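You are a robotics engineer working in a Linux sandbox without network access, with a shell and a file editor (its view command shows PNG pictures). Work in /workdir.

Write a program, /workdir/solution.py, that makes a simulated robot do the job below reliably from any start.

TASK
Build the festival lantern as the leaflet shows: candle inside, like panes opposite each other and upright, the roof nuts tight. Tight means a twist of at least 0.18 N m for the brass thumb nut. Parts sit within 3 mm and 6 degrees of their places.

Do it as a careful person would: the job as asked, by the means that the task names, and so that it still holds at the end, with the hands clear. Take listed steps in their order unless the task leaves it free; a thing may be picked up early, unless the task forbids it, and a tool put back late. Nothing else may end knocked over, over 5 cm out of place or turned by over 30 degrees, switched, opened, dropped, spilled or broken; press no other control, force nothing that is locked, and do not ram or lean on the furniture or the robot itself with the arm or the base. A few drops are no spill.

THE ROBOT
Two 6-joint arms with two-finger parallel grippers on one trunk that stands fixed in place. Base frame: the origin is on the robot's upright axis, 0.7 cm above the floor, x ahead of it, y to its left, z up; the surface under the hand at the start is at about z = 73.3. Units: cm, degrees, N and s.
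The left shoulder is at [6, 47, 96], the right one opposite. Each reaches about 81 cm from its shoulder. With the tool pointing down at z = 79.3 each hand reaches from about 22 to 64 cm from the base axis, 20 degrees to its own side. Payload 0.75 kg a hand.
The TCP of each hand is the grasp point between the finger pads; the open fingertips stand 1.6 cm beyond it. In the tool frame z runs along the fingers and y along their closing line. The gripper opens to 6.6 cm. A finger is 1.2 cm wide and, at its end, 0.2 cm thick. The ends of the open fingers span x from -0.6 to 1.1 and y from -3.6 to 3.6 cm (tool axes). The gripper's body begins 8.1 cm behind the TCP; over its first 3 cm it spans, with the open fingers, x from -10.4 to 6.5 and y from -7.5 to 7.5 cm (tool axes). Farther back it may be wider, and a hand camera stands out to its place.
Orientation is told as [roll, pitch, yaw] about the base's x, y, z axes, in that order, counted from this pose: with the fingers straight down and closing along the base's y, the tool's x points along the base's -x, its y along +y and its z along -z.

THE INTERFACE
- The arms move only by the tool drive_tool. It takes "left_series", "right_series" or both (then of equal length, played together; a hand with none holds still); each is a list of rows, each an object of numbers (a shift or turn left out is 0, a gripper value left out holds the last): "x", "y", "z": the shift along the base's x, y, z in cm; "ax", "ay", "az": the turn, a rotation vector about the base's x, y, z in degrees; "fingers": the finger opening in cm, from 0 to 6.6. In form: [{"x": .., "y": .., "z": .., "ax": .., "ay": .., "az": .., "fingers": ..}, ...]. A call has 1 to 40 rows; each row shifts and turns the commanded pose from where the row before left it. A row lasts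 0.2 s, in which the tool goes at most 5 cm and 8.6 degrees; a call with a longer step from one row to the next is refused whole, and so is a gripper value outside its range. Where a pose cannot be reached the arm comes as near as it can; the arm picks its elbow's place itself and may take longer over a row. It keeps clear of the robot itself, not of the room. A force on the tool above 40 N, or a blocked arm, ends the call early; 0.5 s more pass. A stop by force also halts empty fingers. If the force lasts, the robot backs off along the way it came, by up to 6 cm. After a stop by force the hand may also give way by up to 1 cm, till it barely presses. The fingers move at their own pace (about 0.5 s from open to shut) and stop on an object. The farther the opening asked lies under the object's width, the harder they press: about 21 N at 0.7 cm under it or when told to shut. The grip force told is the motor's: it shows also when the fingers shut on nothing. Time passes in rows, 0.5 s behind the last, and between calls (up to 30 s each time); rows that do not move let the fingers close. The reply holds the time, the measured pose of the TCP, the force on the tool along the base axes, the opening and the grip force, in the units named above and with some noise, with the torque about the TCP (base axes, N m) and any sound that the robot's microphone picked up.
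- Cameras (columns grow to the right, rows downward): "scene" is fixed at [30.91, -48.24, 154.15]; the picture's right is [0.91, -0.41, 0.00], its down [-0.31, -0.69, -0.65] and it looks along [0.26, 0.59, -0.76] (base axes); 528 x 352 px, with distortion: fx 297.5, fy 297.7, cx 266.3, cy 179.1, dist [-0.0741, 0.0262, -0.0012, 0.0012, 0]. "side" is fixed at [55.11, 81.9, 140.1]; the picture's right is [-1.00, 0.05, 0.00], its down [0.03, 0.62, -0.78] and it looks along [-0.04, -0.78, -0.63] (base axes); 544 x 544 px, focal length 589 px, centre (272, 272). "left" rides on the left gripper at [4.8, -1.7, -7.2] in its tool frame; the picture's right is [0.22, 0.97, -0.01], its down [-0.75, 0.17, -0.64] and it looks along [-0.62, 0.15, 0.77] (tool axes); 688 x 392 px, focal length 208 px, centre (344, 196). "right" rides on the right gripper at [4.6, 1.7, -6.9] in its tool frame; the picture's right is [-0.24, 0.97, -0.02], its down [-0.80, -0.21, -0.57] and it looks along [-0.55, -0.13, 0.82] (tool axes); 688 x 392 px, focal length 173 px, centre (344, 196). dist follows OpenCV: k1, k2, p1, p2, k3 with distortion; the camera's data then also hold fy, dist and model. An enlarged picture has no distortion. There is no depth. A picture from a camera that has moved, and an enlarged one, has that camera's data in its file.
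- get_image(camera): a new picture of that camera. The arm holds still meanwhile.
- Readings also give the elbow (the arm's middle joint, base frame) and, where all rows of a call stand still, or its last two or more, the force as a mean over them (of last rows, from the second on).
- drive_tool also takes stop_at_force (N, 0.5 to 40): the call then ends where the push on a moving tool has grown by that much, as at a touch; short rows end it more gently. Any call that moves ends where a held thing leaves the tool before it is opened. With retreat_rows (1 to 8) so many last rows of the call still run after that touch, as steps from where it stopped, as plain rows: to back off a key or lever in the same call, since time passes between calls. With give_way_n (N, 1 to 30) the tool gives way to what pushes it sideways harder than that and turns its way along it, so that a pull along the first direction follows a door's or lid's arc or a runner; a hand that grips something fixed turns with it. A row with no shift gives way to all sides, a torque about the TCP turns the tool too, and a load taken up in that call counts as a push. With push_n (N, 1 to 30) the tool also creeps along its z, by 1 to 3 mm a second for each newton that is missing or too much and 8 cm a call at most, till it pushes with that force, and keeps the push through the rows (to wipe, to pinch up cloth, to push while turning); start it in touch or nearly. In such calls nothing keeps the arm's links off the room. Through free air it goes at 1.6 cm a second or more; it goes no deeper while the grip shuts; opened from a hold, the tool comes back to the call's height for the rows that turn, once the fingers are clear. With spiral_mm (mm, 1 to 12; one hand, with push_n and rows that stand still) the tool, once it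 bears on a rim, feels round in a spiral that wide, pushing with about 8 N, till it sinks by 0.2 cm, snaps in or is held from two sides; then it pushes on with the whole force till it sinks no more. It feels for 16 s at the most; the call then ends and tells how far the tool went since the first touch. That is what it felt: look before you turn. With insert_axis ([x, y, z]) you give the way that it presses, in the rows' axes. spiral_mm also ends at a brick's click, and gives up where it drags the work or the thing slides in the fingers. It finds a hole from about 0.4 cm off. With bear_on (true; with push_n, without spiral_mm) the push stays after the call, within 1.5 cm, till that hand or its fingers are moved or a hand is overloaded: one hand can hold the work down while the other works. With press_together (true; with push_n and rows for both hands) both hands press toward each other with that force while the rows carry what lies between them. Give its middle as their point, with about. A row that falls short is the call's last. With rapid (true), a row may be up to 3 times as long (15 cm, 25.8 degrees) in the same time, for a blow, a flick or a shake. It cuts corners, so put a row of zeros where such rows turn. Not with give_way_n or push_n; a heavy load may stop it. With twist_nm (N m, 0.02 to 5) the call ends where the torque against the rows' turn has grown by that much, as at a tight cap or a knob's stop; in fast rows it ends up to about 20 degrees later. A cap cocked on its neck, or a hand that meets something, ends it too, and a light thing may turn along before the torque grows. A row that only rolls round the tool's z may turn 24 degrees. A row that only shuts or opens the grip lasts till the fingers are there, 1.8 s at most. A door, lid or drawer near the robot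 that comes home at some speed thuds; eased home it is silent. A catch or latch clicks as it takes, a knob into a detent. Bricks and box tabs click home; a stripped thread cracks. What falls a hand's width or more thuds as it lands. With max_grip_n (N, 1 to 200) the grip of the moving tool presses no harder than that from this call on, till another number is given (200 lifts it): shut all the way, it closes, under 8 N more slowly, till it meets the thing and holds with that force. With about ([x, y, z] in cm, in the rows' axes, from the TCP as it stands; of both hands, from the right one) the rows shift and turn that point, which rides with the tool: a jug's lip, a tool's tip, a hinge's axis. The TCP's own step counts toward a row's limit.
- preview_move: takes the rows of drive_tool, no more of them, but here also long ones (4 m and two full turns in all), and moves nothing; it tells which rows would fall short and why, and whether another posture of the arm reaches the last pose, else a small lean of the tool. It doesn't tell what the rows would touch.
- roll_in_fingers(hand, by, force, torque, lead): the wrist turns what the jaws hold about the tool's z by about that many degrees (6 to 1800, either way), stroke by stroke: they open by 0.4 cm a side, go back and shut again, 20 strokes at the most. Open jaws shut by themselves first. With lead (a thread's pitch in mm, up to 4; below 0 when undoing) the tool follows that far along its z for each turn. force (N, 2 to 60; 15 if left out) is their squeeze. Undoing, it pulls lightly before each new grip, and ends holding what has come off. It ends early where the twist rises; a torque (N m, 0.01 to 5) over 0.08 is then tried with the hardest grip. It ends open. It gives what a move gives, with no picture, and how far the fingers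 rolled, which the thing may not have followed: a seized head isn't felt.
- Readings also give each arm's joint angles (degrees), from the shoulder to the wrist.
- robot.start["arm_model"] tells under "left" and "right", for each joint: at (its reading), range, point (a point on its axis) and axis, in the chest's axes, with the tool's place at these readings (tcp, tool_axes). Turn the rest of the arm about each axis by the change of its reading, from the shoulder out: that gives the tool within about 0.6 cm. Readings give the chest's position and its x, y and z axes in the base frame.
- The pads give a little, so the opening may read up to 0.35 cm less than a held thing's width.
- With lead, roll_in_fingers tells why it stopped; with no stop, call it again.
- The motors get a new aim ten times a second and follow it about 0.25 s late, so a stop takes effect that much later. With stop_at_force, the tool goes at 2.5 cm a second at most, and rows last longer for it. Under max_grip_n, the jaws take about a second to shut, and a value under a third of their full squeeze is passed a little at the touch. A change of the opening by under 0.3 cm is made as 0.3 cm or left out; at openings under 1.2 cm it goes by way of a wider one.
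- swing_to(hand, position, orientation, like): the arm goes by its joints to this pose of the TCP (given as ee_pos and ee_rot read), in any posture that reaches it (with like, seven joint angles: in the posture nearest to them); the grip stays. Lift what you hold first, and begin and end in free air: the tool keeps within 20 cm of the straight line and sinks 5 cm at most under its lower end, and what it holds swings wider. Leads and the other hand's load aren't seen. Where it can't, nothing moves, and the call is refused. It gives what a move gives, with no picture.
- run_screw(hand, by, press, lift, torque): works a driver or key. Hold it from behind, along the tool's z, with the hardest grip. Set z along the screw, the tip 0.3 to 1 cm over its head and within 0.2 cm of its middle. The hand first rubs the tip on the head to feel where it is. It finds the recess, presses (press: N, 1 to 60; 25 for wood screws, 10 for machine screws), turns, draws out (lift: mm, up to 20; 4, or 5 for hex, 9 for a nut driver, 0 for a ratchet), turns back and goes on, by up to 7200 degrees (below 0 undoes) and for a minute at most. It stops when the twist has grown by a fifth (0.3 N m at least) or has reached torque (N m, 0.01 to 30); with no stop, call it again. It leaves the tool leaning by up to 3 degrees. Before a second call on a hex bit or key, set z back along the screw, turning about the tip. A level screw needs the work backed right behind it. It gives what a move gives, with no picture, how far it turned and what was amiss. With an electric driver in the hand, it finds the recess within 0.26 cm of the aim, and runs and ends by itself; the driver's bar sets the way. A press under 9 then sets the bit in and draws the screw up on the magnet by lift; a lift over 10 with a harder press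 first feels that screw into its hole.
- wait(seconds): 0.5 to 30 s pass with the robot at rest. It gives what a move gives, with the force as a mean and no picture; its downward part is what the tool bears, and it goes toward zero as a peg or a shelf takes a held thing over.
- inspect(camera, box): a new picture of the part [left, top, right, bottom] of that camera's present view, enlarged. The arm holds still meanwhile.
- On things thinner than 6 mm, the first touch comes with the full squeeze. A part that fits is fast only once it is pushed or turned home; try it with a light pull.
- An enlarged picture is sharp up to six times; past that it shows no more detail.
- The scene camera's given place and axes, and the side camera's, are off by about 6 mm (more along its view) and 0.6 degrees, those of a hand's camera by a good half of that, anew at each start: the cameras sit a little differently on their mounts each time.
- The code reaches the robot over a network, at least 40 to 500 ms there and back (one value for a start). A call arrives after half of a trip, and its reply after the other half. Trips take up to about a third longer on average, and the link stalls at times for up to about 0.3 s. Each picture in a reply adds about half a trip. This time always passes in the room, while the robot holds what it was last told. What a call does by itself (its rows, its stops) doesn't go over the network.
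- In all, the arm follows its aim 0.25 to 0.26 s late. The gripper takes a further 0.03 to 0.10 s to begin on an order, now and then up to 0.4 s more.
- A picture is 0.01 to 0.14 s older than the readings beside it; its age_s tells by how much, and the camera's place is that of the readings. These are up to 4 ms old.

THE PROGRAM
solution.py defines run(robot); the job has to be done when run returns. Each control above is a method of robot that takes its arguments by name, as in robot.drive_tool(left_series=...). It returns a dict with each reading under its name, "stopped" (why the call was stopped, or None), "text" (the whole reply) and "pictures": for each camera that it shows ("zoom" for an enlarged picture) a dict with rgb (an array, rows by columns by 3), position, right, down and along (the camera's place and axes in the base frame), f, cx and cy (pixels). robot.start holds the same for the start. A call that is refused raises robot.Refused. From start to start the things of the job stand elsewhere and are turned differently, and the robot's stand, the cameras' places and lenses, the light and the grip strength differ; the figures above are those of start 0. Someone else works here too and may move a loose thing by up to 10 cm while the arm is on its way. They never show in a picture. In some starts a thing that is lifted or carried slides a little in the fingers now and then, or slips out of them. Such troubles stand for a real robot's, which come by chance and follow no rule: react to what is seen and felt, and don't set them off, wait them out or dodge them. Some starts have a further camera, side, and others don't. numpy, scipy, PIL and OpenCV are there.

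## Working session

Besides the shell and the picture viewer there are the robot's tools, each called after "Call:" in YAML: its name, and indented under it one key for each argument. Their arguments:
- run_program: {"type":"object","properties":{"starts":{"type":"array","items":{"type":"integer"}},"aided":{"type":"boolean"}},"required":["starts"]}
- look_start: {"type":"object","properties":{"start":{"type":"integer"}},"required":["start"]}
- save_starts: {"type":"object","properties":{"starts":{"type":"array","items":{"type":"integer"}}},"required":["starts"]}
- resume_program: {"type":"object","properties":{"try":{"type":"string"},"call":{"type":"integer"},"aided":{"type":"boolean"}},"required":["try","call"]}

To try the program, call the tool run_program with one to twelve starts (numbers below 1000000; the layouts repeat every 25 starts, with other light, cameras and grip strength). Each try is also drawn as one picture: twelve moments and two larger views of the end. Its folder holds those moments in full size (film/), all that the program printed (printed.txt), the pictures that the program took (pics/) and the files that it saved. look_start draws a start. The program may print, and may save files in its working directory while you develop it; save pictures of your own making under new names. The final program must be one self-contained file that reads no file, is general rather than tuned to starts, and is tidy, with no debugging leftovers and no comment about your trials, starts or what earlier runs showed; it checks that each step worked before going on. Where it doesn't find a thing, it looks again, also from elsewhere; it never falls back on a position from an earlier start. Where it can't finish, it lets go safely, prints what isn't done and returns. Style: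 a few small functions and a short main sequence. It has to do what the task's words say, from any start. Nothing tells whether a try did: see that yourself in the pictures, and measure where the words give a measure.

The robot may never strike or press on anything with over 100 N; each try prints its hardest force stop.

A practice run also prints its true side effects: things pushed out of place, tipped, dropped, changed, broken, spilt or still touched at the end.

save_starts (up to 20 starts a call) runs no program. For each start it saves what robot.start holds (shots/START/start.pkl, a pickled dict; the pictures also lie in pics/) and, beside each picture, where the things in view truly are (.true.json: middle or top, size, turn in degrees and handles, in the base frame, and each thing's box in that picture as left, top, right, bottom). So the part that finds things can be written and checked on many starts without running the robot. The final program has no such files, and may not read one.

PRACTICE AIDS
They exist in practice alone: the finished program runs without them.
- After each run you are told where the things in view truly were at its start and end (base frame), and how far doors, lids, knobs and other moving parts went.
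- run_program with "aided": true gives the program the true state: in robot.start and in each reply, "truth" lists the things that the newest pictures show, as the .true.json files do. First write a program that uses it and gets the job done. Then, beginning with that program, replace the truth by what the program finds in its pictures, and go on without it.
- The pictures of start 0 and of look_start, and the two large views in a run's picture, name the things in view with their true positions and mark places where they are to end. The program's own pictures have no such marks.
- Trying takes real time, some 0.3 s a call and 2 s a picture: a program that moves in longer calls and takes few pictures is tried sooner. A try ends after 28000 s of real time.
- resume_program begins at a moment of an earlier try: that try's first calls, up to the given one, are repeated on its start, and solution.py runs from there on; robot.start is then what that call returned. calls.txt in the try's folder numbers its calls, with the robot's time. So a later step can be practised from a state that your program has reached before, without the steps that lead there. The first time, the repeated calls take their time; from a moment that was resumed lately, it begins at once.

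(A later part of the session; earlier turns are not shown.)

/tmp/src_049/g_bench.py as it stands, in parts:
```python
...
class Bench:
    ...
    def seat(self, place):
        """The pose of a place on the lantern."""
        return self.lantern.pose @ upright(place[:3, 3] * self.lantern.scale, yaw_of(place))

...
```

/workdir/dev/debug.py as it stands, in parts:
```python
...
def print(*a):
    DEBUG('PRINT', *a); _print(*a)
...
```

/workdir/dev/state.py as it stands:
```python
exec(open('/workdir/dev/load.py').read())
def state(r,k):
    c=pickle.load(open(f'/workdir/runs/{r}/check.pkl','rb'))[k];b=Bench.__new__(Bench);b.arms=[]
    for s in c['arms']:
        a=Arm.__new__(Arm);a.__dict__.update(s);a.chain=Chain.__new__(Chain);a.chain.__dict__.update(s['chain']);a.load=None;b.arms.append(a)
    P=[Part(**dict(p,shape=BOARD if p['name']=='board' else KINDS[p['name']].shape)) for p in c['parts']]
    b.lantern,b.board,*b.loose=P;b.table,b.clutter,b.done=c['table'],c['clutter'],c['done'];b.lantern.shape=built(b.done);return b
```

View /tmp/s.png

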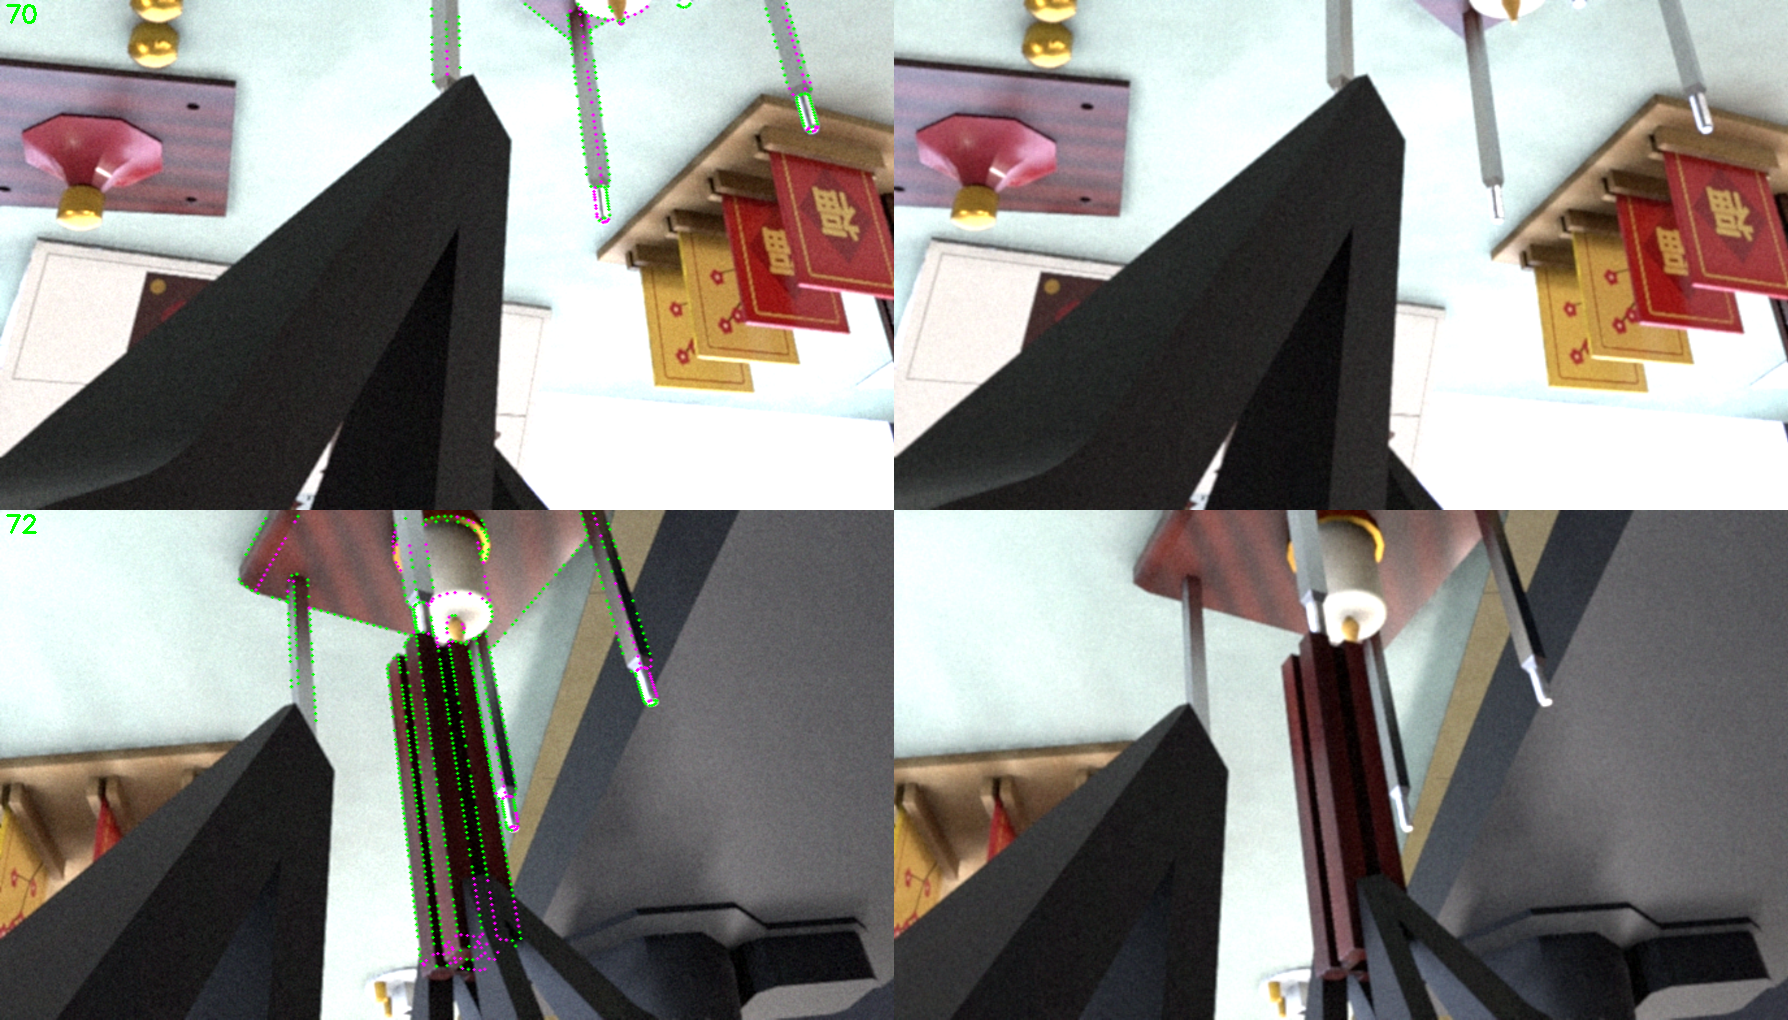

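```bash
cd /workdir && tail -32 runs/049_start56/debug.txt | cut -c1-150; cat src/b_arm.py
```

```text
    . view 274 right f=819
    . t1598.9 r n17 [ 35.51 -25.42 109.87] lag[ 0.26  0.81 -0.36  0.22  0.08  0.04] gap 6.60 0N F[-2.6, -2.5, -2.7] T-0.05  
    . view 275 right f=648
    . view 276 right f=746
    . fit 212
    . fit 213
  measure base 0.51 [ 0.01  0.01  0.01  0.23 -0.02 -0.01] [29.57  3.45 74.45]
    . fit 214
    . fit 215
  measure post 0.74 [-0.2   0.04  0.06  0.16  1.02 -0.03] [32.47 -3.9  91.47]
  seen [-0.25  0.17 14.74  0.47  0.98  0.07]
    . t1602.0 l n5 [ 32.86  -5.09 103.01] lag[-0.22 -0.83  0.35  0.29 -0.31 -0.07] gap 2.20 33N F[3.5, -8.7, 1.3] T0.06  
   down 14.22 [-0.02  0.13 14.07] 1.30
    . t1603.5 l n4 [ 32.86  -5.19 102.86] lag[-0.09 -0.98  0.82 -0.   -0.49  0.09] gap 2.20 33N F[2.7, -8.4, 1.6] T0.00  
   down 13.92 [ 0.04  0.01 13.92] 1.60
    . t1605.0 l n4 [ 32.81  -5.1  102.59] lag[-0.03 -0.63  0.28  0.04 -0.22 -0.07] gap 2.20 33N F[2.5, -8.8, 1.6] T0.07  
   down 13.62 [-0.03  0.08 13.65] 1.60
    . t1606.5 l n4 [ 32.78  -5.16 102.35] lag[-0.03  0.25  0.65  0.18 -0.44 -0.13] gap 2.20 33N F[0.9, -3.9, 1.6] T0.03  
   down 13.32 [-0.06  0.03 13.41] 1.60
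    . t1607.9 l n4 [ 32.8   -5.14 102.17] lag[-0.01 -0.45  0.57  0.26 -0.34 -0.42] gap 2.20 33N F[2.9, -8.2, 4.5] T0.05  
   down 12.95 [-0.03  0.02 13.22] 4.50
    . t1609.6 l n5 [ 32.92  -5.3  102.13] lag[ 0.04  1.05  0.69 -0.41  0.15 -0.48] gap 2.23 33N F[-0.6, -0.9, 7.1] T-0.05  
   down 12.49 [ 0.3  -0.24 13.17] 7.10
PRINT Mishap: the post does not go in.
PRINT Not built in: post, post, post, post, red pane, red pane, yellow pane, yellow pane, roof, nut, nut, nut, nut
    . t1610.5 r n1 [ 35.55 -25.41 109.88] lag[ 0.12  0.69 -0.24  0.16  0.05 -0.02] gap 6.60 0N F[-3.0, -2.5, -3.0] T-0.07  
    . t1617.0 r n29 [ 29.77 -44.1  102.5 ] lag[-0.03  0.29  0.58 -0.03 -0.76  0.48] gap 6.60 0N F[2.4, 0.4, 1.5] T-0.02  
    . t1617.8 l n1 [ 32.93  -5.29 102.13] lag[ 0.01  1.09  0.61 -0.38  0.22 -0.41] gap 2.23 33N F[0.4, -1.3, 4.4] T-0.03  
    . t1619.7 l n6 [ 32.86  -5.19 106.41] lag[ 0.02  1.1  -0.47 -0.03  0.02  0.07] gap 2.20 33N F[-2.4, 7.8, -3.3] T-0.01  
    . t1625.8 l n27 [ 29.48  44.04 105.96] lag[ 0.76  1.47 -0.95 -0.72  0.62  0.81] gap 2.20 33N F[2.0, -1.3, 0.9] T0.05  
    ! t1628.4 l n17 [ 39.33  43.83 108.76] lag[  9.2   37.06 -34.24  -5.67  -8.35  14.22] gap 0.00 19N F[0.1, 0.0, 1.6] T-0.01 STOPPED stopped in row 
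real 1705


def camera_pose(picture):
    return frame([picture["right"], picture["down"], picture["along"]], picture["position"])


class View:
    """A picture from a hand's camera."""

    def __init__(self, arm, picture):
        self.arm, self.gap, self.rgb = arm, arm.gap, np.ascontiguousarray(picture["rgb"])
        self.focal, self.centre = picture["f"], np.array([picture["cx"], picture["cy"]])
        self.angles = arm.chain.solve(camera_pose(picture) @ inverse(arm.told_seat))
        self.camera = arm.camera(self.angles)
        self.size = np.array(self.rgb.shape[1::-1])

    @property
    def tool(self):
        return self.camera @ inverse(self.arm.seat)

    def project(self, points):
        local = carry(inverse(self.camera), points)
        return local[..., :2] / np.maximum(local[..., 2:], 0.5) * self.focal + self.centre - 0.5

    def lay(self, pixels, z):
        """Where the pixels' rays meet the level z."""
        rays = np.c_[(pixels + 0.5 - self.centre) / self.focal, np.ones(len(pixels))] @ self.camera[:3, :3].T
        return self.camera[:2, 3] + rays[:, :2] * (z - self.camera[2, 3]) / np.minimum(rays[:, 2:], -1e-3)

    def shows(self, pixels, margin=2):
        return np.all((pixels > margin) & (pixels < self.size - 1 - margin), axis=-1)

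    @cached_property
    def edges(self):
        """The picture's edge points, to be looked up by place and direction, and how marked each is."""
        smooth = cv2.GaussianBlur(np.sqrt(self.rgb + np.float32(8)), (0, 0), 0.7 + self.focal / 1500)
        dx, dy = cv2.Scharr(smooth, -1, 1, 0) / 32, cv2.Scharr(smooth, -1, 0, 1) / 32
        dx, dy = (2 * d - d.mean(2, keepdims=True) for d in (dx, dy))
        tensor = ((dx + 1j * dy) ** 2).sum(2)
        strength = np.sqrt(np.abs(tensor))
        floor = max(0.03, 3 * np.median(strength))
        row, column = np.nonzero(strength > floor)
        angle = np.angle(tensor[row, column]) / 2
        pixels, normals = np.c_[column, row], np.c_[np.cos(angle), np.sin(angle)]
        before, peak, after = (ndimage.map_coordinates(strength, (pixels + k * normals).T[::-1], order=1)
                               for k in (-1, 0, 1))
        keep = (peak > before) & (peak > after)
        shift = (after - before)[keep] / (4 * peak - 2 * before - 2 * after)[keep]
        points = pixels[keep] + shift[:, None] * normals[keep]
        return KDTree(self.keyed(points, normals[keep])), np.minimum(1, np.sqrt(peak[keep] / (4 * floor)))

    def keyed(self, pixels, normals):
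        x, y = normals[..., :1], normals[..., 1:]
        return np.concatenate([pixels, (x * x - y * y) * self.focal / 80, 2 * x * y * self.focal / 80], -1)


class Arm:
    """One arm: goes to true poses in spite of the sag and the friction of its joints.

    `hold` is the pose of its load in the tool's frame; without a load, that of the middle of the pads.
    """

    def __init__(self, robot, side):
        self.robot, self.side, self.sign = robot, side, 1 if side == "left" else -1
        self.chain = Chain(robot.start, side)
        self.lens = robot.start["pictures"][side]
        model = robot.start["arm_model"][side]
        tool = frame(model["tool_axes"], np.add(model["tcp"], robot.start["chest position"]))
        self.told_seat = inverse(tool) @ camera_pose(self.lens)
        self.correct(np.zeros(15))
        self.note(robot.start)
        self.sag = np.array([0, -0.8, -0.6, 0, 0, 0])
        self.friction = np.array([0.1, 0.72, 0.35, 0.1, 0.1, 0.1])
        self.load, self.hold = None, PAD
        self.renew_order()

    def correct(self, errors):
        """Takes into account the errors of the joints' zeros, of the camera's seat and of the arm's place."""
        self.errors = errors
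        self.zeros, self.seat = errors[:6], pose(errors[6:9], errors[9:12]) @ self.told_seat
        middle = hand_pose((48, 25 * self.sign, 95), 0)
        slip = self.chain.forward(self.chain.solve(middle) + self.zeros) - middle
        self.place = pose(errors[12:] - slip[:3, 3])

    def note(self, reply):
        turn = Rotation.from_euler("xyz", reply[f"{self.side}_ee_rot"], degrees=True).as_rotvec(degrees=True)
        self.angles = self.chain.solve(pose(reply[f"{self.side}_ee_pos"], turn) @ FINGERS_DOWN)
        self.gap, self.reply = reply[f"{self.side}_finger_gap"], reply
        self.push, self.twist = reply[f"{self.side}_ft_force"][2], reply[f"{self.side}_wrist_torque"][2]

    @property
    def tool(self):
        return self.place @ self.chain.forward(self.angles + self.zeros)

    def camera(self, angles):
        return self.place @ self.chain.forward(angles + self.zeros) @ self.seat

    def bearing(self, point):
        return np.degrees(np.arctan2(point[1] - self.chain.shoulder[1], point[0] - self.chain.shoulder[0]))

    def distance(self, point):
        return length(point[:2] - self.chain.shoulder[:2])

    def posture(self, goal):
        """The joints' readings that truly put the tool at the goal."""
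        return self.chain.solve(inverse(self.place) @ goal) - self.zeros

    def eased(self, goal, most=45):
        """The goal, tipped toward the shoulder about the load's foot till it is within reach; else None."""
        foot = (goal @ self.hold)[:3, 3]
        hinge = upright(foot, self.bearing(foot))
        tipped = (hinge @ pose(turn=(0, -angle, 0)) @ inverse(hinge) @ goal for angle in range(most + 1))
        return next((tool for tool in tipped if self.chain.allows(self.posture(tool))), None)

    def renew_order(self):
        """Gives the arm an absolute order where it stands, for the rows of later calls to count from."""
        self.order = self.angles + self.sag
        goal = self.chain.forward(self.order) @ FINGERS_DOWN
        turn = Rotation.from_matrix(goal[:3, :3]).as_euler("xyz", degrees=True)
        self.note(self.robot.swing_to(hand=self.side, position=goal[:3, 3].tolist(), orientation=turn.tolist()))

    def drive(self, orders, fingers=None, **options):
        """Sends joint orders as rows of tool steps."""
        leap = np.abs(orders[0] - self.order).max()
        orders = [*np.linspace(self.order, orders[0], int(leap / 3) + 2)[1:], *orders[1:]]
        for first in range(0, len(orders), 40):
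            part = orders[first:first + 40]
            tools = [self.chain.forward(order) for order in [self.order, *part]]
            rows = [dict(zip(("x", "y", "z", "ax", "ay", "az"), step_between(a, b).tolist()))
                    for a, b in zip(tools, tools[1:])]
            if fingers is not None:
                rows[0]["fingers"] = float(min(fingers, OPEN))
            self.note(self.robot.drive_tool(**{f"{self.side}_series": rows}, **options))
            self.order = np.array(part[-1])
            TRACE(self, rows, None)
            if why := self.reply["stopped"] or np.abs(self.order - self.angles)[:5].max() > 10 and "it was held up":
                self.renew_order()
                raise Failure(f"the {self.side} arm was stopped: {why}")

    def set_fingers(self, opening, squeeze=200):
        self.drive([self.order], opening, max_grip_n=squeeze)

    def follow(self, postures, pace=1.3, fingers=None, free=True):
        """Glides through the postures, leading each joint by its friction; in free air it learns the sag."""
        path = np.array([self.angles, *postures])
        tools = [self.chain.forward(angles) for angles in path]
        steps = np.array([step_between(a, b) for a, b in zip(tools, tools[1:])])
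        cost = np.r_[0, np.cumsum(np.maximum(length(steps[:, :3]) / 1.9, length(steps[:, 3:]) / 3.6) + 1e-6)]
        count = int(cost[-1] / pace) + 4
        timing = (1 - np.cos(np.linspace(0, np.pi, count + 1))) / 2 * cost[-1]
        aims = np.transpose([np.interp(timing, cost, joint) for joint in path.T])
        ways = np.tanh(np.diff(aims, axis=0) / np.diff(timing)[:, None] * min(cost[-1], 1) / 0.08)
        self.drive(aims[1:] + self.sag + self.friction * ways, fingers)
        if free:
            self.sag += 0.4 * np.clip(path[-1] - self.angles, -1.5, 1.5)

    def line(self, start, goal):
        """The postures along a straight way."""
        step = step_between(start, goal)
        count = int(max(length(step[:3]), length(step[3:]) / 4)) + 2
        tools = [self.eased(nudged(start, step * share)) for share in np.linspace(0, 1, count)]
        if any(tool is None for tool in tools):
            raise Failure(f"the {self.side} hand cannot reach {goal[:3, 3].round()}")
        return [self.posture(tool) for tool in tools]

    def move(self, goal, pace=0.35, **how):
        self.follow(self.line(self.tool, goal)[1:], pace, **how)

    def above(self, tool, ceiling):
        return raised(tool, max(0, ceiling - (tool @ self.hold)[2, 3]))

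    def travel(self, goal, ceiling):
        """Rises till the load is above the ceiling, swings over the goal and comes down to it; an empty hand opens."""
        if length(step_between(self.tool, goal)) < 3:
            return
        top, over = self.above(self.tool, ceiling), self.above(goal, ceiling)
        descent = self.line(over, goal)
        if top[2, 3] > self.tool[2, 3] + 0.5:
            self.move(top, pace=0.9)
        self.follow(np.linspace(self.angles, descent[0], 30)[1:], fingers=None if self.load else OPEN)
        if over[2, 3] > goal[2, 3]:
            self.follow(descent[1:], pace=0.9)

    def look(self, around=None):
        """A new picture; enlarged to the given points, if any."""
        if around is not None:
            local = carry(inverse(self.camera(self.angles)), around)
            pixels = local[:, :2] / np.maximum(local[:, 2:], 0.5) * self.lens["f"] + [self.lens["cx"], self.lens["cy"]]
            size = np.array(self.lens["rgb"].shape[1::-1])
            low, high = np.clip([pixels.min(0) - 8, pixels.max(0) + 8], 0, size)
            half = size / 2 * max(0.2, *((high - low) / size))
            if half[0] < 0.45 * size[0]:
                middle = np.clip((low + high) / 2, half, size - half)
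                box = [int(round(v)) for v in (*(middle - half), *(middle + half))]
                return View(self, self.robot.inspect(camera=self.side, box=box)["pictures"]["zoom"])
        return View(self, self.robot.get_image(camera=self.side)["pictures"][self.side])

    def stand(self, station, ceiling):
        """Goes above the ceiling to a station that is given for the left hand and mirrored for the right."""
        x, y, z, heading, lean, roll = station
        goal = hand_pose((x, y * self.sign, z), heading * self.sign, lean, roll * self.sign)
        self.travel(self.above(goal, ceiling), ceiling)


OPEN, PAD = 6.6, pose((0.37, 0, 1))
PARK = (30, 44, 102, 0, 20, 0)
STATIONS = [(44, 50, 101, -15, 20, -15), (58, 50, 100, -50, 20, -40), (59, 34, 100, -15, 20, 10),
            (46, 32, 101, 20, 5, 0), (51, 17, 100, 15, 28, 55), (36, 20, 99, 10, 22, 0), (49, 7, 100, -35, 32, 15),
            (38, 1, 99, -30, 30, 35), (28, 10, 104, -45, 5, 0), (42, 27, 99, -30, 35, 0),
            (50, 26, 100, -70, 10, -45), (36, 24, 100, -100, 5, 0), (24, 22, 100, -45, 5, 0),
            (28, 36, 100, -60, -5, 0), PARK]
```

```bash
cd /workdir && export OMP_NUM_THREADS=1 && python3 - <<'E'
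exec(open('dev/state.py').read())
for r in sorted(glob.glob('runs/04[89]_*')):
    try: b=state(r[5:],0)
    except Exception as e: print(r,e);continue
    out=[]
    for a in b.arms:
        c=a.seat[:3,3];d=a.seat[:3,2]
        p=c+d*(1.55-c[2])/d[2]
        out.append((c,p[:2]))
    print(r,*out[0],'|',*out[1])
E
```

```text
runs/048_start25 [ 5.65 -2.   -6.69] [-0.42  0.28] | [ 5.19  2.14 -7.28] [-1.76 -0.28]
runs/048_start28 [ 4.88 -1.7  -6.71] [-1.44 -0.31] | [ 5.12  1.18 -7.15] [-0.37 -0.84]
runs/048_start36 [ 5.75 -1.75 -7.74] [-1.49 -0.62] | [ 4.28  1.94 -6.63] [-2.41  0.08]
runs/048_start38 [ 4.31 -1.53 -6.72] [-2.22  0.62] | [ 4.97  1.61 -7.36] [-1.14 -0.07]
runs/048_start39 [ 4.94 -2.33 -7.72] [-1.01 -0.05] | [ 5.25  0.87 -7.14] [-1.71 -0.43]
runs/048_start40 [ 4.78 -1.56 -7.2 ] [-2.48  0.65] | [ 5.96  0.6  -7.72] [-0.86 -0.7 ]
runs/048_start43 [ 6.15 -1.27 -6.91] [0.84 0.18] | [ 5.16  2.12 -6.37] [-0.27  0.99]
runs/048_start45 [ 5.46 -1.3  -7.14] [-0.94  1.02] | [ 4.72  0.81 -6.77] [-0.94 -0.09]
runs/048_start46 [ 5.1  -1.79 -7.62] [-0.64 -0.79] | [ 4.7   1.47 -7.69] [-2.33 -0.81]
runs/048_start49 [ 5.18 -1.82 -7.41] [-0.91 -0.89] | [ 5.41  0.86 -6.97] [-1.16 -1.07]
runs/049_start51 [ 5.43 -1.33 -7.18] [-0.22 -0.07] | [ 4.95  1.14 -7.08] [-1.35 -0.84]
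runs/049_start52 [ 5.15 -1.22 -7.31] [-0.17  0.15] | [ 5.37  1.35 -6.37] [-0.1   0.63]
runs/049_start53 [ 4.26 -0.64 -6.47] [-2.    1.74] | [ 4.59  1.   -6.71] [-1.57 -0.25]
runs/049_start54 [ 4.73 -1.48 -7.3 ] [-0.59 -0.13] | [ 4.69  1.54 -6.45] [-0.66 -0.57]
runs/049_start55 [ 5.06 -1.43 -6.06] [ 0.46 -0.2 ] | [ 4.21  0.98 -6.79] [-2.52 -1.58]
runs/049_start56 [ 5.6  -1.93 -7.4 ] [-0.65  0.21] | [ 5.68  0.67 -7.44] [ 0.29 -1.53]
runs/049_start57 [ 5.57 -0.83 -7.39] [-0.67  0.74] | [ 5.2   1.75 -7.4 ] [-1.51 -0.63]
runs/049_start58 [ 4.8  -0.74 -6.65] [-1.27  0.97] | [ 5.17  1.64 -6.87] [0.1  0.51]
runs/049_start61 [ 5.31 -0.77 -6.93] [-0.83  1.11] | [ 4.55  1.82 -6.65] [-1.51 -0.19]
runs/049_start64 [ 4.79 -1.28 -7.18] [-2.16 -0.18] | [ 4.98  1.29 -7.3 ] [-0.39  0.03]
runs/049_start71 [ 5.02 -1.72 -7.01] [-0.36 -0.12] | [ 4.71  1.71 -7.27] [-1.29 -0.58]
runs/049_start74 [ 4.12 -1.08 -6.55] [-1.23 -0.25] | [ 4.86  1.36 -6.48] [-0.43  0.18]
```

```bash
cd /workdir && cat dev/brief.py | head -40; python3 dev/brief.py $(ls runs | grep ^049_ | grep -v 56) | cut -c1-260 | head -190
```

```text
import sys,re
for r in sys.argv[1:]:
    print('#####',r);out=[]
    for l in open(f'/workdir/runs/{r}/debug.txt'):
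        w=l.split()
        if not w: continue
        if l.startswith('== step'): print(' '.join(out));out=[w[2]+' '+w[3][:3]+':']
        elif l.startswith('    !') and not re.search(r"\['stops so far[^']*'\]",l): out.append('!'+l[l.rfind("['"):].strip()[2:70]+'!')
        elif w[0]=='plan': out.append(re.sub(r'.* (l|r)(?:eft|ight) .*cost (\d+)\S* lean (\d+).*\n',r'\1\2/\3',l))
        elif w[0]=='measure': out.append(w[1][0]+re.search(r' 0(\.\d\d) ',l).group(1))
        elif w[0]=='WIDE': out.append('WIDE'+w[1])
        elif w[0]=='seated':
            v=[float(x) for x in l[l.index('[')+1:l.index(']')].split()];out.append('SEAT%s(%.2f,%.2f)'%(re.search(r' 0(\.\d\d) ',l).group(1),(v[0]**2+v[1]**2)**.5,v[2]))
        elif w[0]=='stroke': out.append('~')
        elif w[0]=='PRINT': out.append('<'+' '.join(w[1:])[:60]+'>')
        elif w[0]=='real': out.append(l.strip())
    print(' '.join(out))
##### 049_start51
b.66 b.74 b.66 b.68
0 can: r18/0 c.69 c.71 b.64 c.48 b.62 SEAT.48(0.01,-0.04)
1 pos: l15/10 p.82 p.82 b.62 p.70 b.69 SEAT.76(0.01,0.01)
2 pos: l1/0 p.83 p.82 b.67 p.69 b.70 SEAT.80(0.04,-0.02)
3 pos: l1/0 p.78 p.85 b.69 p.67 b.68 SEAT.68(0.02,-0.00)
4 pos: l4/0 p.83 p.84 b.64 p.70 b.61 SEAT.67(0.02,0.00)
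5 red: l3/0 r.83 r.86 b.64 r.66 b.63 SEAT.65(0.04,0.01)
6 red: l3/0 r.78 r.84 b.60 r.73 b.53 SEAT.72(0.07,0.03)
7 yel: l3/0 y.81 y.81 b.54 y.75 b.57 SEAT.72(0.07,0.06)
8 yel: l33/0 y.80 y.88 b.57 y.69 b.57 SEAT.70(0.08,0.02)
9 roo: r44/40 r.77 r.74 !stopped in row 7 (right hand): the held thing left the tool; the com! <Mishap: the right arm was stopped: stopped in row 7 (right h>
10 roo: r38/35 r.78 r.74 b.54 r.73 b.57 SEAT.73(0.08,0.02)
11 nut: r0/0 n.72 n.71 b.53 WIDE0.52 b.59 n.62 n.77 n.76 ~ ~ b.58 SEAT.66(0.03,0.02)
12 nut: r15/15 n.73 n.74 b.56 b.64 n.73 n.79 n.79 ~ ~ b.59 SEAT.57(0.00,0.02)
13 nut: r20/15 n.64 n.70 b.55 b.69 n.72 n.77 n.76 ~ ~ b.59 SEAT.63(0.01,0.06)
14 nut: r0/0 n.72 n.73 b.56 b.58 n.72 n.73 n.78 ~ ~ b.58 SEAT.66(0.04,0.02) real 4105
##### 049_start52
r1/0 n.68 n.71 b.74 b.78 b.68 b.65
0 can: r30/25 c.64 c.71 r15/0 c.68 c.62 b.65 c.39 b.66 SEAT.56(0.07,-0.04)
1 pos: l3/0 p.85 p.86 b.63 p.62 b.63 SEAT.63(0.02,-0.01)
2 pos: l1/0 p.84 p.85 b.62 p.65 b.66 SEAT.71(0.01,-0.01)
3 pos: l1/0 p.85 p.84 b.62 p.65 b.62 SEAT.62(0.04,-0.01)
4 pos: l1/0 p.85 p.87 b.57 p.67 b.58 SEAT.63(0.04,-0.01)
5 red: l4/0 r.79 r.89 b.60 r.69 b.59 r.69 b.59 r.67 b.60 SEAT.58(0.02,0.03)
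6 red: l4/0 r.83 r.85 b.54 r.71 b.57 SEAT.76(0.06,0.08)
7 yel: l2/0 y.87 y.87 b.59 y.71 b.60 y.68 b.55 SEAT.80(0.04,-0.02)
8 yel: l2/0 y.82 y.86 b.59 y.62 b.59 SEAT.78(0.03,0.01)
9 roo: r21/20 r.80 WIDE0.80 r.86 b.73 r.74 b.67 SEAT.74(0.07,0.00)
10 nut: r0/0 n.69 n.73 b.66 b.66 n.72 n.80 n.81 ~ ~ ~ b.58 SEAT.62(0.03,-0.01)
11 nut: r21/15 n.69 n.71 b.63 b.71 n.70 n.77 n.79 ~ ~ ~ b.61 SEAT.67(0.02,0.02)
12 nut: r1/0 n.70 n.71 b.61 b.48 n.64 n.78 n.79 ~ ~ ~ b.59 SEAT.66(0.02,0.01)
13 nut: r7/0 n.65 n.72 b.63 b.57 n.60 n.68 n.73 ~ ~ ~ b.60 SEAT.74(0.02,-0.01) real 4110
##### 049_start53
l9/0 n.76 n.75 b.74 b.75 b.67 b.53
0 can: r41/15 c.59 c.71 b.65 c.49 b.63 SEAT.44(0.06,0.04)
1 pos: l1/0 p.85 p.84 b.53 p.67 b.60 SEAT.71(0.04,-0.07)
2 pos: l1/0 p.81 p.79 b.54 p.65 b.57 SEAT.63(0.01,-0.02)
3 pos: l1/0 p.83 p.82 b.57 p.65 b.56 SEAT.63(0.02,0.00)
4 pos: l13/10 p.84 p.85 b.56 p.71 b.53 SEAT.69(0.07,-0.09)
5 red: l5/0 WIDE0.67 r.75 r.85 b.55 r.66 b.56 SEAT.65(0.01,0.01)
6 red: l5/0 r.88 r.81 b.52 r.66 b.46 SEAT.66(0.08,-0.18)
7 yel: l3/0 y.89 y.82 b.47 y.69 b.46 SEAT.74(0.04,0.14)
8 yel: l23/0 y.86 y.86 b.49 y.58 b.53 SEAT.59(0.17,0.12)
9 roo: r26/25 r.78 r.82 b.62 r.75 b.60 SEAT.72(0.08,0.01)
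10 nut: r5/0 n.67 n.75 b.61 b.63 n.79 n.78 n.82 ~ ~ ~ ~ b.51 SEAT.50(0.05,0.02)
11 nut: l9/0 n.64 n.74 b.46 WIDE0.52 b.65 n.73 n.80 n.77 ~ ~ ~ ~ b.51 SEAT.46(0.06,0.04)
12 nut: r2/0 n.64 n.76 b.63 b.65 n.75 n.78 n.79 ~ ~ ~ ~ b.48 SEAT.48(0.04,0.17)
13 nut: r10/0 n.64 n.72 b.65 b.62 n.72 n.67 n.78 ~ ~ ~ ~ b.62 SEAT.67(0.04,0.03) real 4677
##### 049_start54
b.70 b.73 b.53 b.61
0 can: r11/0 c.67 c.68 b.50 c.46 b.48 SEAT.49(0.12,-0.03)
1 pos: l13/10 p.75 p.82 b.58 p.67 b.62 SEAT.73(0.02,-0.07)
2 pos: l2/0 p.78 p.80 b.65 p.67 b.71 SEAT.73(0.01,-0.00)
3 pos: l2/0 p.81 p.84 b.66 p.65 b.66 SEAT.68(0.02,-0.03)
4 pos: l1/0 p.80 p.84 b.61 p.77 b.60 SEAT.78(0.02,0.01)
5 red: l2/0 r.81 r.89 b.61 r.57 b.59 SEAT.51(0.04,-0.02)
6 red: l14/10 r.78 r.88 b.59 r.71 b.53 SEAT.71(0.10,0.15)
7 yel: l2/0 y.77 y.86 b.54 y.73 b.54 SEAT.83(0.10,0.06)
8 yel: l33/25 y.76 y.89 b.54 y.62 b.52 SEAT.57(0.08,-0.17)
9 roo: r11/10 r.73 r.80 b.50 r.68 b.49 r.69 b.49 SEAT.66(0.05,0.02)
10 nut: r1/0 n.70 n.78 b.43 b.61 n.77 n.72 n.77 ~ ~ ~ b.49 SEAT.66(0.07,0.05)
11 nut: r15/10 n.65 n.73 b.43 WIDE0.53 b.81 n.82 n.78 n.76 ~ ~ ~ b.57 SEAT.60(0.02,-0.02)
12 nut: r29/15 n.73 n.73 b.44 b.57 n.78 n.65 n.70 ~ ~ ~ b.52 SEAT.69(0.06,0.08)
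13 nut: r4/0 n.71 n.73 b.47 b.63 n.75 n.75 n.75 ~ ~ ~ b.53 SEAT.59(0.10,0.11) real 4331
##### 049_start55
r0/0 n.67 n.72 b.74 b.80 b.70 b.63
0 can: r8/0 c.69 c.66 b.68 c.34 b.64 SEAT.58(0.08,-0.06)
1 pos: l5/5 p.85 p.84 b.58 p.60 b.59 SEAT.66(0.06,0.07)
2 pos: l0/0 p.83 p.82 b.56 p.68 b.61 SEAT.70(0.02,-0.01)
3 pos: l0/0 p.84 p.83 b.59 p.68 b.59 SEAT.61(0.02,-0.03)
4 pos: l1/0 p.86 p.86 b.54 p.66 b.53 p.68 b.55 SEAT.68(0.03,-0.09)
5 red: l3/0 r.80 r.85 b.60 r.71 b.58 SEAT.71(0.01,-0.01)
6 red: l4/0 r.82 r.88 b.56 r.75 b.58 SEAT.79(0.05,0.01)
7 yel: l1/0 y.81 y.87 b.55 y.70 b.54 SEAT.74(0.12,0.05)
8 yel: l2/0 y.81 y.87 b.57 y.60 b.58 SEAT.77(0.03,0.13)
9 roo: r16/15 r.59 r.79 b.68 r.73 b.65 SEAT.71(0.03,-0.01)
10 nut: r5/5 n.67 n.72 b.64 b.76 n.73 n.81 n.79 ~ ~ b.55 SEAT.53(0.03,0.06)
11 nut: r30/25 n.70 n.68 b.60 WIDE0.60 b.82 n.76 n.76 n.79 ~ ~ b.54 SEAT.60(0.06,0.04)
12 nut: r5/5 n.66 n.00 <Mishap: the nut is not where it was.>
13 nut: r5/5 n.68 n.73 b.60 WIDE0.42 b.60 n.74 n.79 n.79 ~ ~ b.54 SEAT.59(0.06,0.02)
14 nut: r0/0 n.67 n.71 b.61 WIDE0.53 b.66 n.70 n.71 n.68 ~ ~ b.64 SEAT.70(0.05,-0.00) real 3759
##### 049_start57
r1/0 n.67 n.66 b.71 b.77 b.65 b.54
0 can: r1/0 c.67 c.00 <Mishap: the candle is not where it was.>
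1 can: r1/0 c.66 c.58 b.63 c.51 b.65 SEAT.46(0.04,-0.04)
2 pos: l1/0 p.82 p.81 b.55 p.55 b.58 SEAT.63(0.03,0.00)
3 pos: l1/0 p.85 p.82 b.54 p.58 b.57 SEAT.58(0.03,-0.01)
4 pos: l1/0 p.84 p.85 b.55 p.57 b.52 SEAT.50(0.08,0.01)
5 pos: l7/5 p.85 p.84 b.50 p.60 b.53 SEAT.63(0.04,0.01)
6 red: l4/0 r.86 r.83 b.54 r.60 b.56 SEAT.63(0.00,-0.00)
7 red: l4/0 r.71 WIDE0.61 r.73 b.52 r.62 b.52 SEAT.66(0.01,-0.04)
8 yel: l3/0 y.73 y.77 b.53 y.66 b.53 SEAT.70(0.03,0.05)
9 yel: l2/0 y.75 y.83 b.50 y.57 b.53 SEAT.64(0.08,0.07)
10 roo: r21/20 r.58 r.81 b.55 r.71 b.55 SEAT.66(0.07,0.03)
11 nut: r10/10 n.69 n.73 b.54 b.64 n.64 n.82 n.80 ~ ~ ~ ~ b.53 SEAT.49(0.01,0.03)
12 nut: r25/20 n.65 n.71 b.47 b.71 n.59 n.73 n.74 ~ ~ ~ ~ b.54 SEAT.57(0.02,0.01)
13 nut: r0/0 n.69 n.73 b.49 b.47 n.67 n.69 n.69 ~ ~ ~ ~ b.52 SEAT.57(0.02,0.00)
14 nut: r0/0 n.65 n.72 b.51 b.46 n.64 n.62 n.69 ~ ~ ~ ~ b.51 SEAT.58(0.02,-0.01) real 5268
##### 049_start58
l14/5 n.68 n.70 b.68 b.73 b.68 b.60
0 can: r28/0 c.64 c.56 b.66 c.40 b.66 SEAT.51(0.09,-0.07)
1 pos: l0/0 p.81 p.81 b.57 p.57 b.60 SEAT.63(0.02,0.00)
2 pos: l1/0 p.85 p.85 b.57 p.61 b.59 SEAT.60(0.02,-0.01)
3 pos: l1/0 p.82 p.78 b.56 p.60 b.52 SEAT.55(0.02,-0.05)
4 pos: l7/5 p.81 p.80 b.52 p.60 b.47 SEAT.57(0.00,-0.01)
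5 red: l4/0 r.83 r.85 b.53 r.64 b.53 SEAT.59(0.04,0.03)
6 red: l4/0 r.80 r.85 b.51 r.58 b.45 SEAT.62(0.01,-0.02)
7 yel: l3/0 y.79 y.82 b.47 y.71 b.45 SEAT.73(0.01,0.04)
8 yel: l2/0 y.80 y.84 b.48 y.61 b.53 SEAT.64(0.06,0.05)
9 roo: r20/20 r.76 r.76 b.52 r.66 b.51 SEAT.64(0.09,-0.01)
10 nut: l0/0 n.66 n.71 b.48 WIDE0.55 b.73 n.74 n.78 n.74 ~ ~ ~ b.53 SEAT.59(0.01,0.00)
11 nut: r38/30 n.63 n.72 b.48 WIDE0.64 b.70 n.66 n.74 n.72 ~ ~ ~ b.55 SEAT.65(0.04,0.04)
12 nut: r0/0 n.66 n.69 b.53 b.45 n.59 n.74 n.71 ~ ~ ~ b.54 SEAT.60(0.03,0.01)
13 nut: r1/0 n.66 n.71 b.52 b.47 n.61 n.74 n.71 ~ ~ ~ b.54 SEAT.59(0.02,0.02) real 4041
##### 049_start61
b.76 b.72 b.59 b.66
0 can: r24/0 c.40 <Mishap: the candle is not where it was.>
1 can: r24/0 c.71 c.72 b.53 c.39 b.51 SEAT.49(0.09,0.00)
2 pos: l31/25 p.80 p.81 b.66 p.76 b.70 SEAT.81(0.01,0.00)
3 pos: l2/0 p.77 p.80 b.66 p.68 b.69 SEAT.71(0.02,-0.00)
4 pos: l1/0 p.83 p.84 b.66 p.69 b.68 SEAT.73(0.02,0.00)
5 pos: l7/5 p.81 p.83 b.62 p.73 b.62 SEAT.62(0.02,-0.01)
6 red: l2/0 r.77 r.79 b.68 r.67 b.63 SEAT.66(0.01,-0.04)
7 red: l27/20 r.74 r.75 b.58 r.67 b.53 SEAT.62(0.01,0.03)
8 yel: l2/0 y.75 y.78 b.60 y.70 b.61 SEAT.57(0.03,0.01)
9 yel: l74/30 y.82 y.74 b.60 y.68 b.60 SEAT.69(0.01,0.01)
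10 roo: r10/5 r.76 r.76 b.52 r.59 b.53 SEAT.62(0.07,0.02)
11 nut: r0/0 n.72 n.73 b.48 b.79 n.75 n.76 n.78 ~ ~ ~ b.52 SEAT.59(0.04,0.05)
12 nut: r2/0 n.68 n.73 b.47 b.65 n.81 n.73 n.71 ~ ~ ~ b.60 SEAT.58(0.05,0.02)
13 nut: r0/0 n.72 n.74 b.49 b.59 n.81 n.73 n.67 ~ ~ ~ b.60 SEAT.60(0.06,0.05)
14 nut: r21/15 n.73 n.78 b.51 b.64 n.75 n.79 n.77 ~ ~ ~ b.52 SEAT.66(0.03,0.04) real 4386
##### 049_start64
r2/0 n.68 n.74 b.60 b.59 b.58 b.67
0 can: r40/35 c.73 c.74 r31/0 c.71 c.67 b.60 c.47 b.62 SEAT.46(0.02,-0.06)
1 pos: l0/0 p.83 p.82 b.66 p.66 b.66 SEAT.70(0.02,-0.02)
2 pos: l0/0 p.81 p.78 b.65 p.63 b.66 SEAT.66(0.01,-0.00)
3 pos: l1/0 p.84 p.80 b.64 p.63 b.57 SEAT.57(0.03,0.01)
4 pos: l12/10 p.80 p.79 b.59 p.70 b.56 SEAT.65(0.01,0.01)
5 red: l4/0 r.79 r.79 b.60 r.65 b.61 SEAT.70(0.01,0.00)
6 red: l4/0 r.68 r.78 b.60 r.67 b.56 SEAT.67(0.05,-0.03)
7 yel: l2/0 y.80 y.78 b.57 y.77 b.54 SEAT.77(0.00,0.01)
8 yel: l53/20 y.83 y.75 b.56 y.68 b.59 SEAT.69(0.06,0.03)
9 roo: r31/30 r.80 r.80 b.50 r.64 b.54 SEAT.63(0.07,0.00)
10 nut: r15/15 n.70 n.75 <Mishap: the fingers missed the nut.>
11 nut: r20/15 n.63 n.70 b.48 WIDE0.75 b.84 n.67 n.74 n.75 ~ ~ ~ ~ b.60 SEAT.63(0.02,0.09)
12 nut: r32/25 n.70 n.70 b.47 b.72 n.77 n.69 n.69 ~ ~ ~ ~ b.55 SEAT.59(0.02,0.07)
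13 nut: r0/0 n.69 n.73 b.49 WIDE0.49 b.57 n.70 n.69 n.70 ~ ~ ~ ~ b.58 SEAT.61(0.05,0.08)
14 nut: r0/0 n.71 n.71 b.51 b.55 n.67 n.75 n.76 ~ ~ ~ ~ b.54 SEAT.52(0.01,-0.02) real 5459
##### 049_start71
l2/0 n.70 n.76 b.71 b.75 b.69 b.71
0 can: r2/0 c.74 c.70 b.65 c.40 b.64 SEAT.49(0.07,-0.08)
1 pos: l0/0 p.82 p.84 b.69 p.73 b.68 SEAT.83(0.04,-0.01)
2 pos: l1/0 p.85 p.86 b.67 p.73 b.71 SEAT.73(0.02,-0.01)
3 pos: l1/0 p.88 p.87 b.66 p.73 b.69 SEAT.72(0.03,-0.01)
4 pos: l1/0 p.85 p.87 b.64 p.68 b.59 SEAT.67(0.03,0.02)
5 red: l5/0 r.79 r.76 b.67 r.75 b.65 SEAT.68(0.01,0.05)
6 red: l5/0 r.87 r.90 b.61 r.64 b.61 SEAT.81(0.02,-0.00)
7 yel: l2/0 y.72 y.72 b.59 y.77 b.59 SEAT.83(0.02,-0.00)
8 yel: l2/0 y.85 y.86 b.63 y.71 b.64 SEAT.68(0.02,0.02)
9 roo: r27/25 r.81 r.82 b.65 r.74 b.66 SEAT.73(0.04,0.01)
10 nut: l1/0 n.74 n.73 b.61 b.72 n.80 n.78 n.78 ~ ~ ~ ~ b.66 SEAT.58(0.03,0.05)
11 nut: r36/25 n.68 n.71 b.60 WIDE0.61 b.74 n.76 n.77 n.78 ~ ~ ~ ~ b.63 SEAT.65(0.01,0.04)
12 nut: r0/0 n.65 n.72 b.63 b.59 n.80 n.80 n.78 ~ ~ ~ b.62 SEAT.64(0.01,0.04)
13 nut: r1/0 n.70 n.72 b.64 b.63 n.75 n.79 n.79 ~ ~ ~ ~ b.67 SEAT.70(0.01,0.04) real 4610
##### 049_start74
r5/0 n.75 n.71 b.69 b.72 b.68 b.68
0 can: r10/0 c.64 c.62 b.62 c.41 b.64 SEAT.46(0.06,-0.02)
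1 pos: l0/0 p.81 p.82 b.61 p.72 b.68 SEAT.79(0.04,0.00)
2 pos: l0/0 p.77 p.72 b.65 p.67 b.65 SEAT.68(0.01,-0.01)
3 pos: l2/0 p.80 p.79 b.59 p.75 b.58 SEAT.72(0.07,0.03)
4 pos: l16/15 p.83 p.83 b.57 p.65 b.55 SEAT.63(0.05,0.05)
5 red: l5/0 r.78 r.80 b.58 r.76 b.60 SEAT.55(0.09,0.09)
6 red: l5/0 r.84 r.82 b.59 r.68 b.58 r.71 b.55 SEAT.80(0.09,0.05)
7 yel: l3/0 y.79 y.73 b.53 y.75 b.57 y.71 b.54 SEAT.78(0.02,0.02)
8 yel: l62/0 b.64 b.62 l2/0 WIDE0.64 y.83 y.84 b.61 y.68 b.60 y.66 b.63 SEAT.81(0.01,-0.01)
9 roo: r0/0 r.83 r.83 b.64 r.68 b.63 SEAT.67(0.08,0.02)
10 nut: r5/5 n.71 n.76 b.59 b.73 n.75 n.78 n.75 ~ ~ ~ ~ b.59 SEAT.59(0.02,-0.02)
11 nut: r39/20 n.73 n.68 b.53 b.74 n.67 n.75 n.70 ~ ~ ~ ~ b.61 SEAT.66(0.02,0.01)
12 nut: r3/0 n.72 n.70 b.51 b.49 n.69 n.71 n.67 ~ ~ ~ ~ b.59 SEAT.68(0.04,0.03)
13 nut: r4/0 n.64 n.75 b.55 WIDE0.52 b.59 n.64 n.69 n.74 ~ ~ ~ ~ b.55 SEAT.68(0.06,0.01) b.66 b.65 real 4764
```

```bash
cd /workdir && for r in $(ls runs | grep ^049_ | grep -v 56); do echo -n "$r: "; awk '/^== step/{if(n)printf " |"; n=0} /^   stroke/{printf " %s",$NF; n=1}' runs/$r/debug.txt; echo; done; grep -c "slack" runs/049_*/debug.txt | tr '\n' ' '; echo; grep -h -A14 "slack" runs/049_*/debug.txt | grep -v "^    \." | awk '/slack/{printf "\n%s",$0} /down/{gsub(/[\[\]]/,""); printf " (%s %s)",$5,$6}' | cut -c1-200
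```

```text
049_start51:  0.31 0.31 | 0.30 0.31 | 0.30 0.32 | 0.33 0.26
049_start52:  0.06 0.27 0.26 | 0.07 0.35 0.24 | 0.08 0.31 0.28 | 0.08 0.28 0.24
049_start53:  0.07 0.07 0.24 0.28 | 0.06 0.09 0.30 0.25 | 0.10 0.10 0.33 0.28 | 0.11 0.07 0.28 0.35
049_start54:  0.07 0.28 0.28 | 0.06 0.35 0.27 | 0.08 0.30 0.33 | 0.07 0.30 0.39
049_start55:  0.32 0.26 | 0.30 0.29 | 0.26 0.31 | 0.28 0.31
049_start57:  0.07 0.08 0.30 0.30 | 0.09 0.06 0.33 0.29 | 0.07 0.06 0.31 0.30 | 0.08 0.08 0.31 0.29
049_start58:  0.07 0.33 0.32 | 0.11 0.34 0.28 | 0.08 0.33 0.29 | 0.07 0.35 0.33
049_start61:  0.10 0.34 0.30 | 0.09 0.28 0.27 | 0.08 0.31 0.30 | 0.08 0.30 0.32
049_start64:  0.09 0.08 0.28 0.28 | 0.10 0.11 0.33 0.37 | 0.10 0.07 0.35 0.32 | 0.07 0.09 0.34 0.28
049_start71:  0.08 0.17 0.30 0.28 | 0.07 0.17 0.37 0.33 | 0.06 0.26 0.31 | 0.07 0.07 0.36 0.31
049_start74:  0.10 0.11 0.28 0.28 | 0.09 0.14 0.32 0.24 | 0.07 0.16 0.30 0.31 | 0.07 0.09 0.28 0.31
runs/049_start51/debug.txt:0 runs/049_start52/debug.txt:0 runs/049_start53/debug.txt:1 runs/049_start54/debug.txt:3 runs/049_start55/debug.txt:3 runs/049_start56/debug.txt:0 runs/049_start57/debug.txt:0 runs/049_start58/debug.txt:1 runs/049_start61/debug.txt:3 runs/049_start64/debug.txt:0 runs/049_start71/debug.txt:0 runs/049_start74/debug.txt:2 

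  slack 5.30 2.01 1.00 (5.5 -3.00) (5.45 1.90) (5.05 1.30) (4.72 1.80) (4.3 0.70) (3.84 1.50) (3.29 1.90)
  slack 0.77 2.10 1.40 (1.11 -1.50) (1.12 -0.40) (1.01 2.00) (0.24 0.90) (0.24 3.50) (0.01 4.10)
  slack 7.06 2.08 1.90 (7.54 -1.60) (7.04 -0.80) (6.99 0.00) (6.72 1.10) (6.33 1.90) (5.95 3.10) (5.29 4.00)
  slack 4.81 2.10 2.50 (5.12 -2.70) (4.83 1.40) (4.62 1.60) (4.21 2.40) (3.86 1.30) (3.5 2.80) (2.9 2.50)
  slack 7.25 2.24 0.10 (7.38 -2.80) (7.27 -1.70) (7.15 1.10) (6.66 0.20) (6.57 1.80) (5.94 0.40) (5.27 -1.60)
  slack 6.70 2.24 1.40 (6.87 -2.90) (6.77 0.80) (6.48 1.30) (6.24 1.60) (5.79 2.90) (5.32 1.30) (4.81 1.90)
  slack 1.25 0.38 2.00 (1.21 -2.70) (1.54 -0.70) (1.3 0.00) (0.9 -0.10) (0.51 0.50) (0.08 1.50) (0.06 0.60)
  slack 3.97 2.33 1.20 (4.24 -3.40) (4.16 3.10) (3.82 3.70) (3.76 3.30) (3.16 1.40) (2.67 1.40) (2.2 1.10)
  slack 6.36 2.31 2.20 (6.84 -2.40) (6.34 0.00) (6.06 -0.50) (6.06 0.30) (5.66 0.50) (5.22 1.70) (4.31 1.20)
  slack 0.39 2.33 4.10 (0.54 -3.60) (0.55 0.90) (0.18 4.00) (0. 3.30) (-0.3 3.40)
  slack 1.40 0.41 0.50 (2.17 -1.50) (1.57 1.00) (1.59 0.30) (1.32 0.70) (0.48 0.10) (0.42 -0.40) (0.15 0.00)
  slack 4.57 2.09 0.90 (4.69 -4.40) (4.68 0.20) (4.38 1.80) (4.18 1.70) (3.84 1.70) (3.23 0.90) (2.67 2.30)
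  slack 0.99 2.12 2.30 (1.42 -3.20) (1.22 1.10) (0.82 0.30) (0.68 1.20) (0.31 0.40) (0.1 1.30) (-0. 2.90)
```

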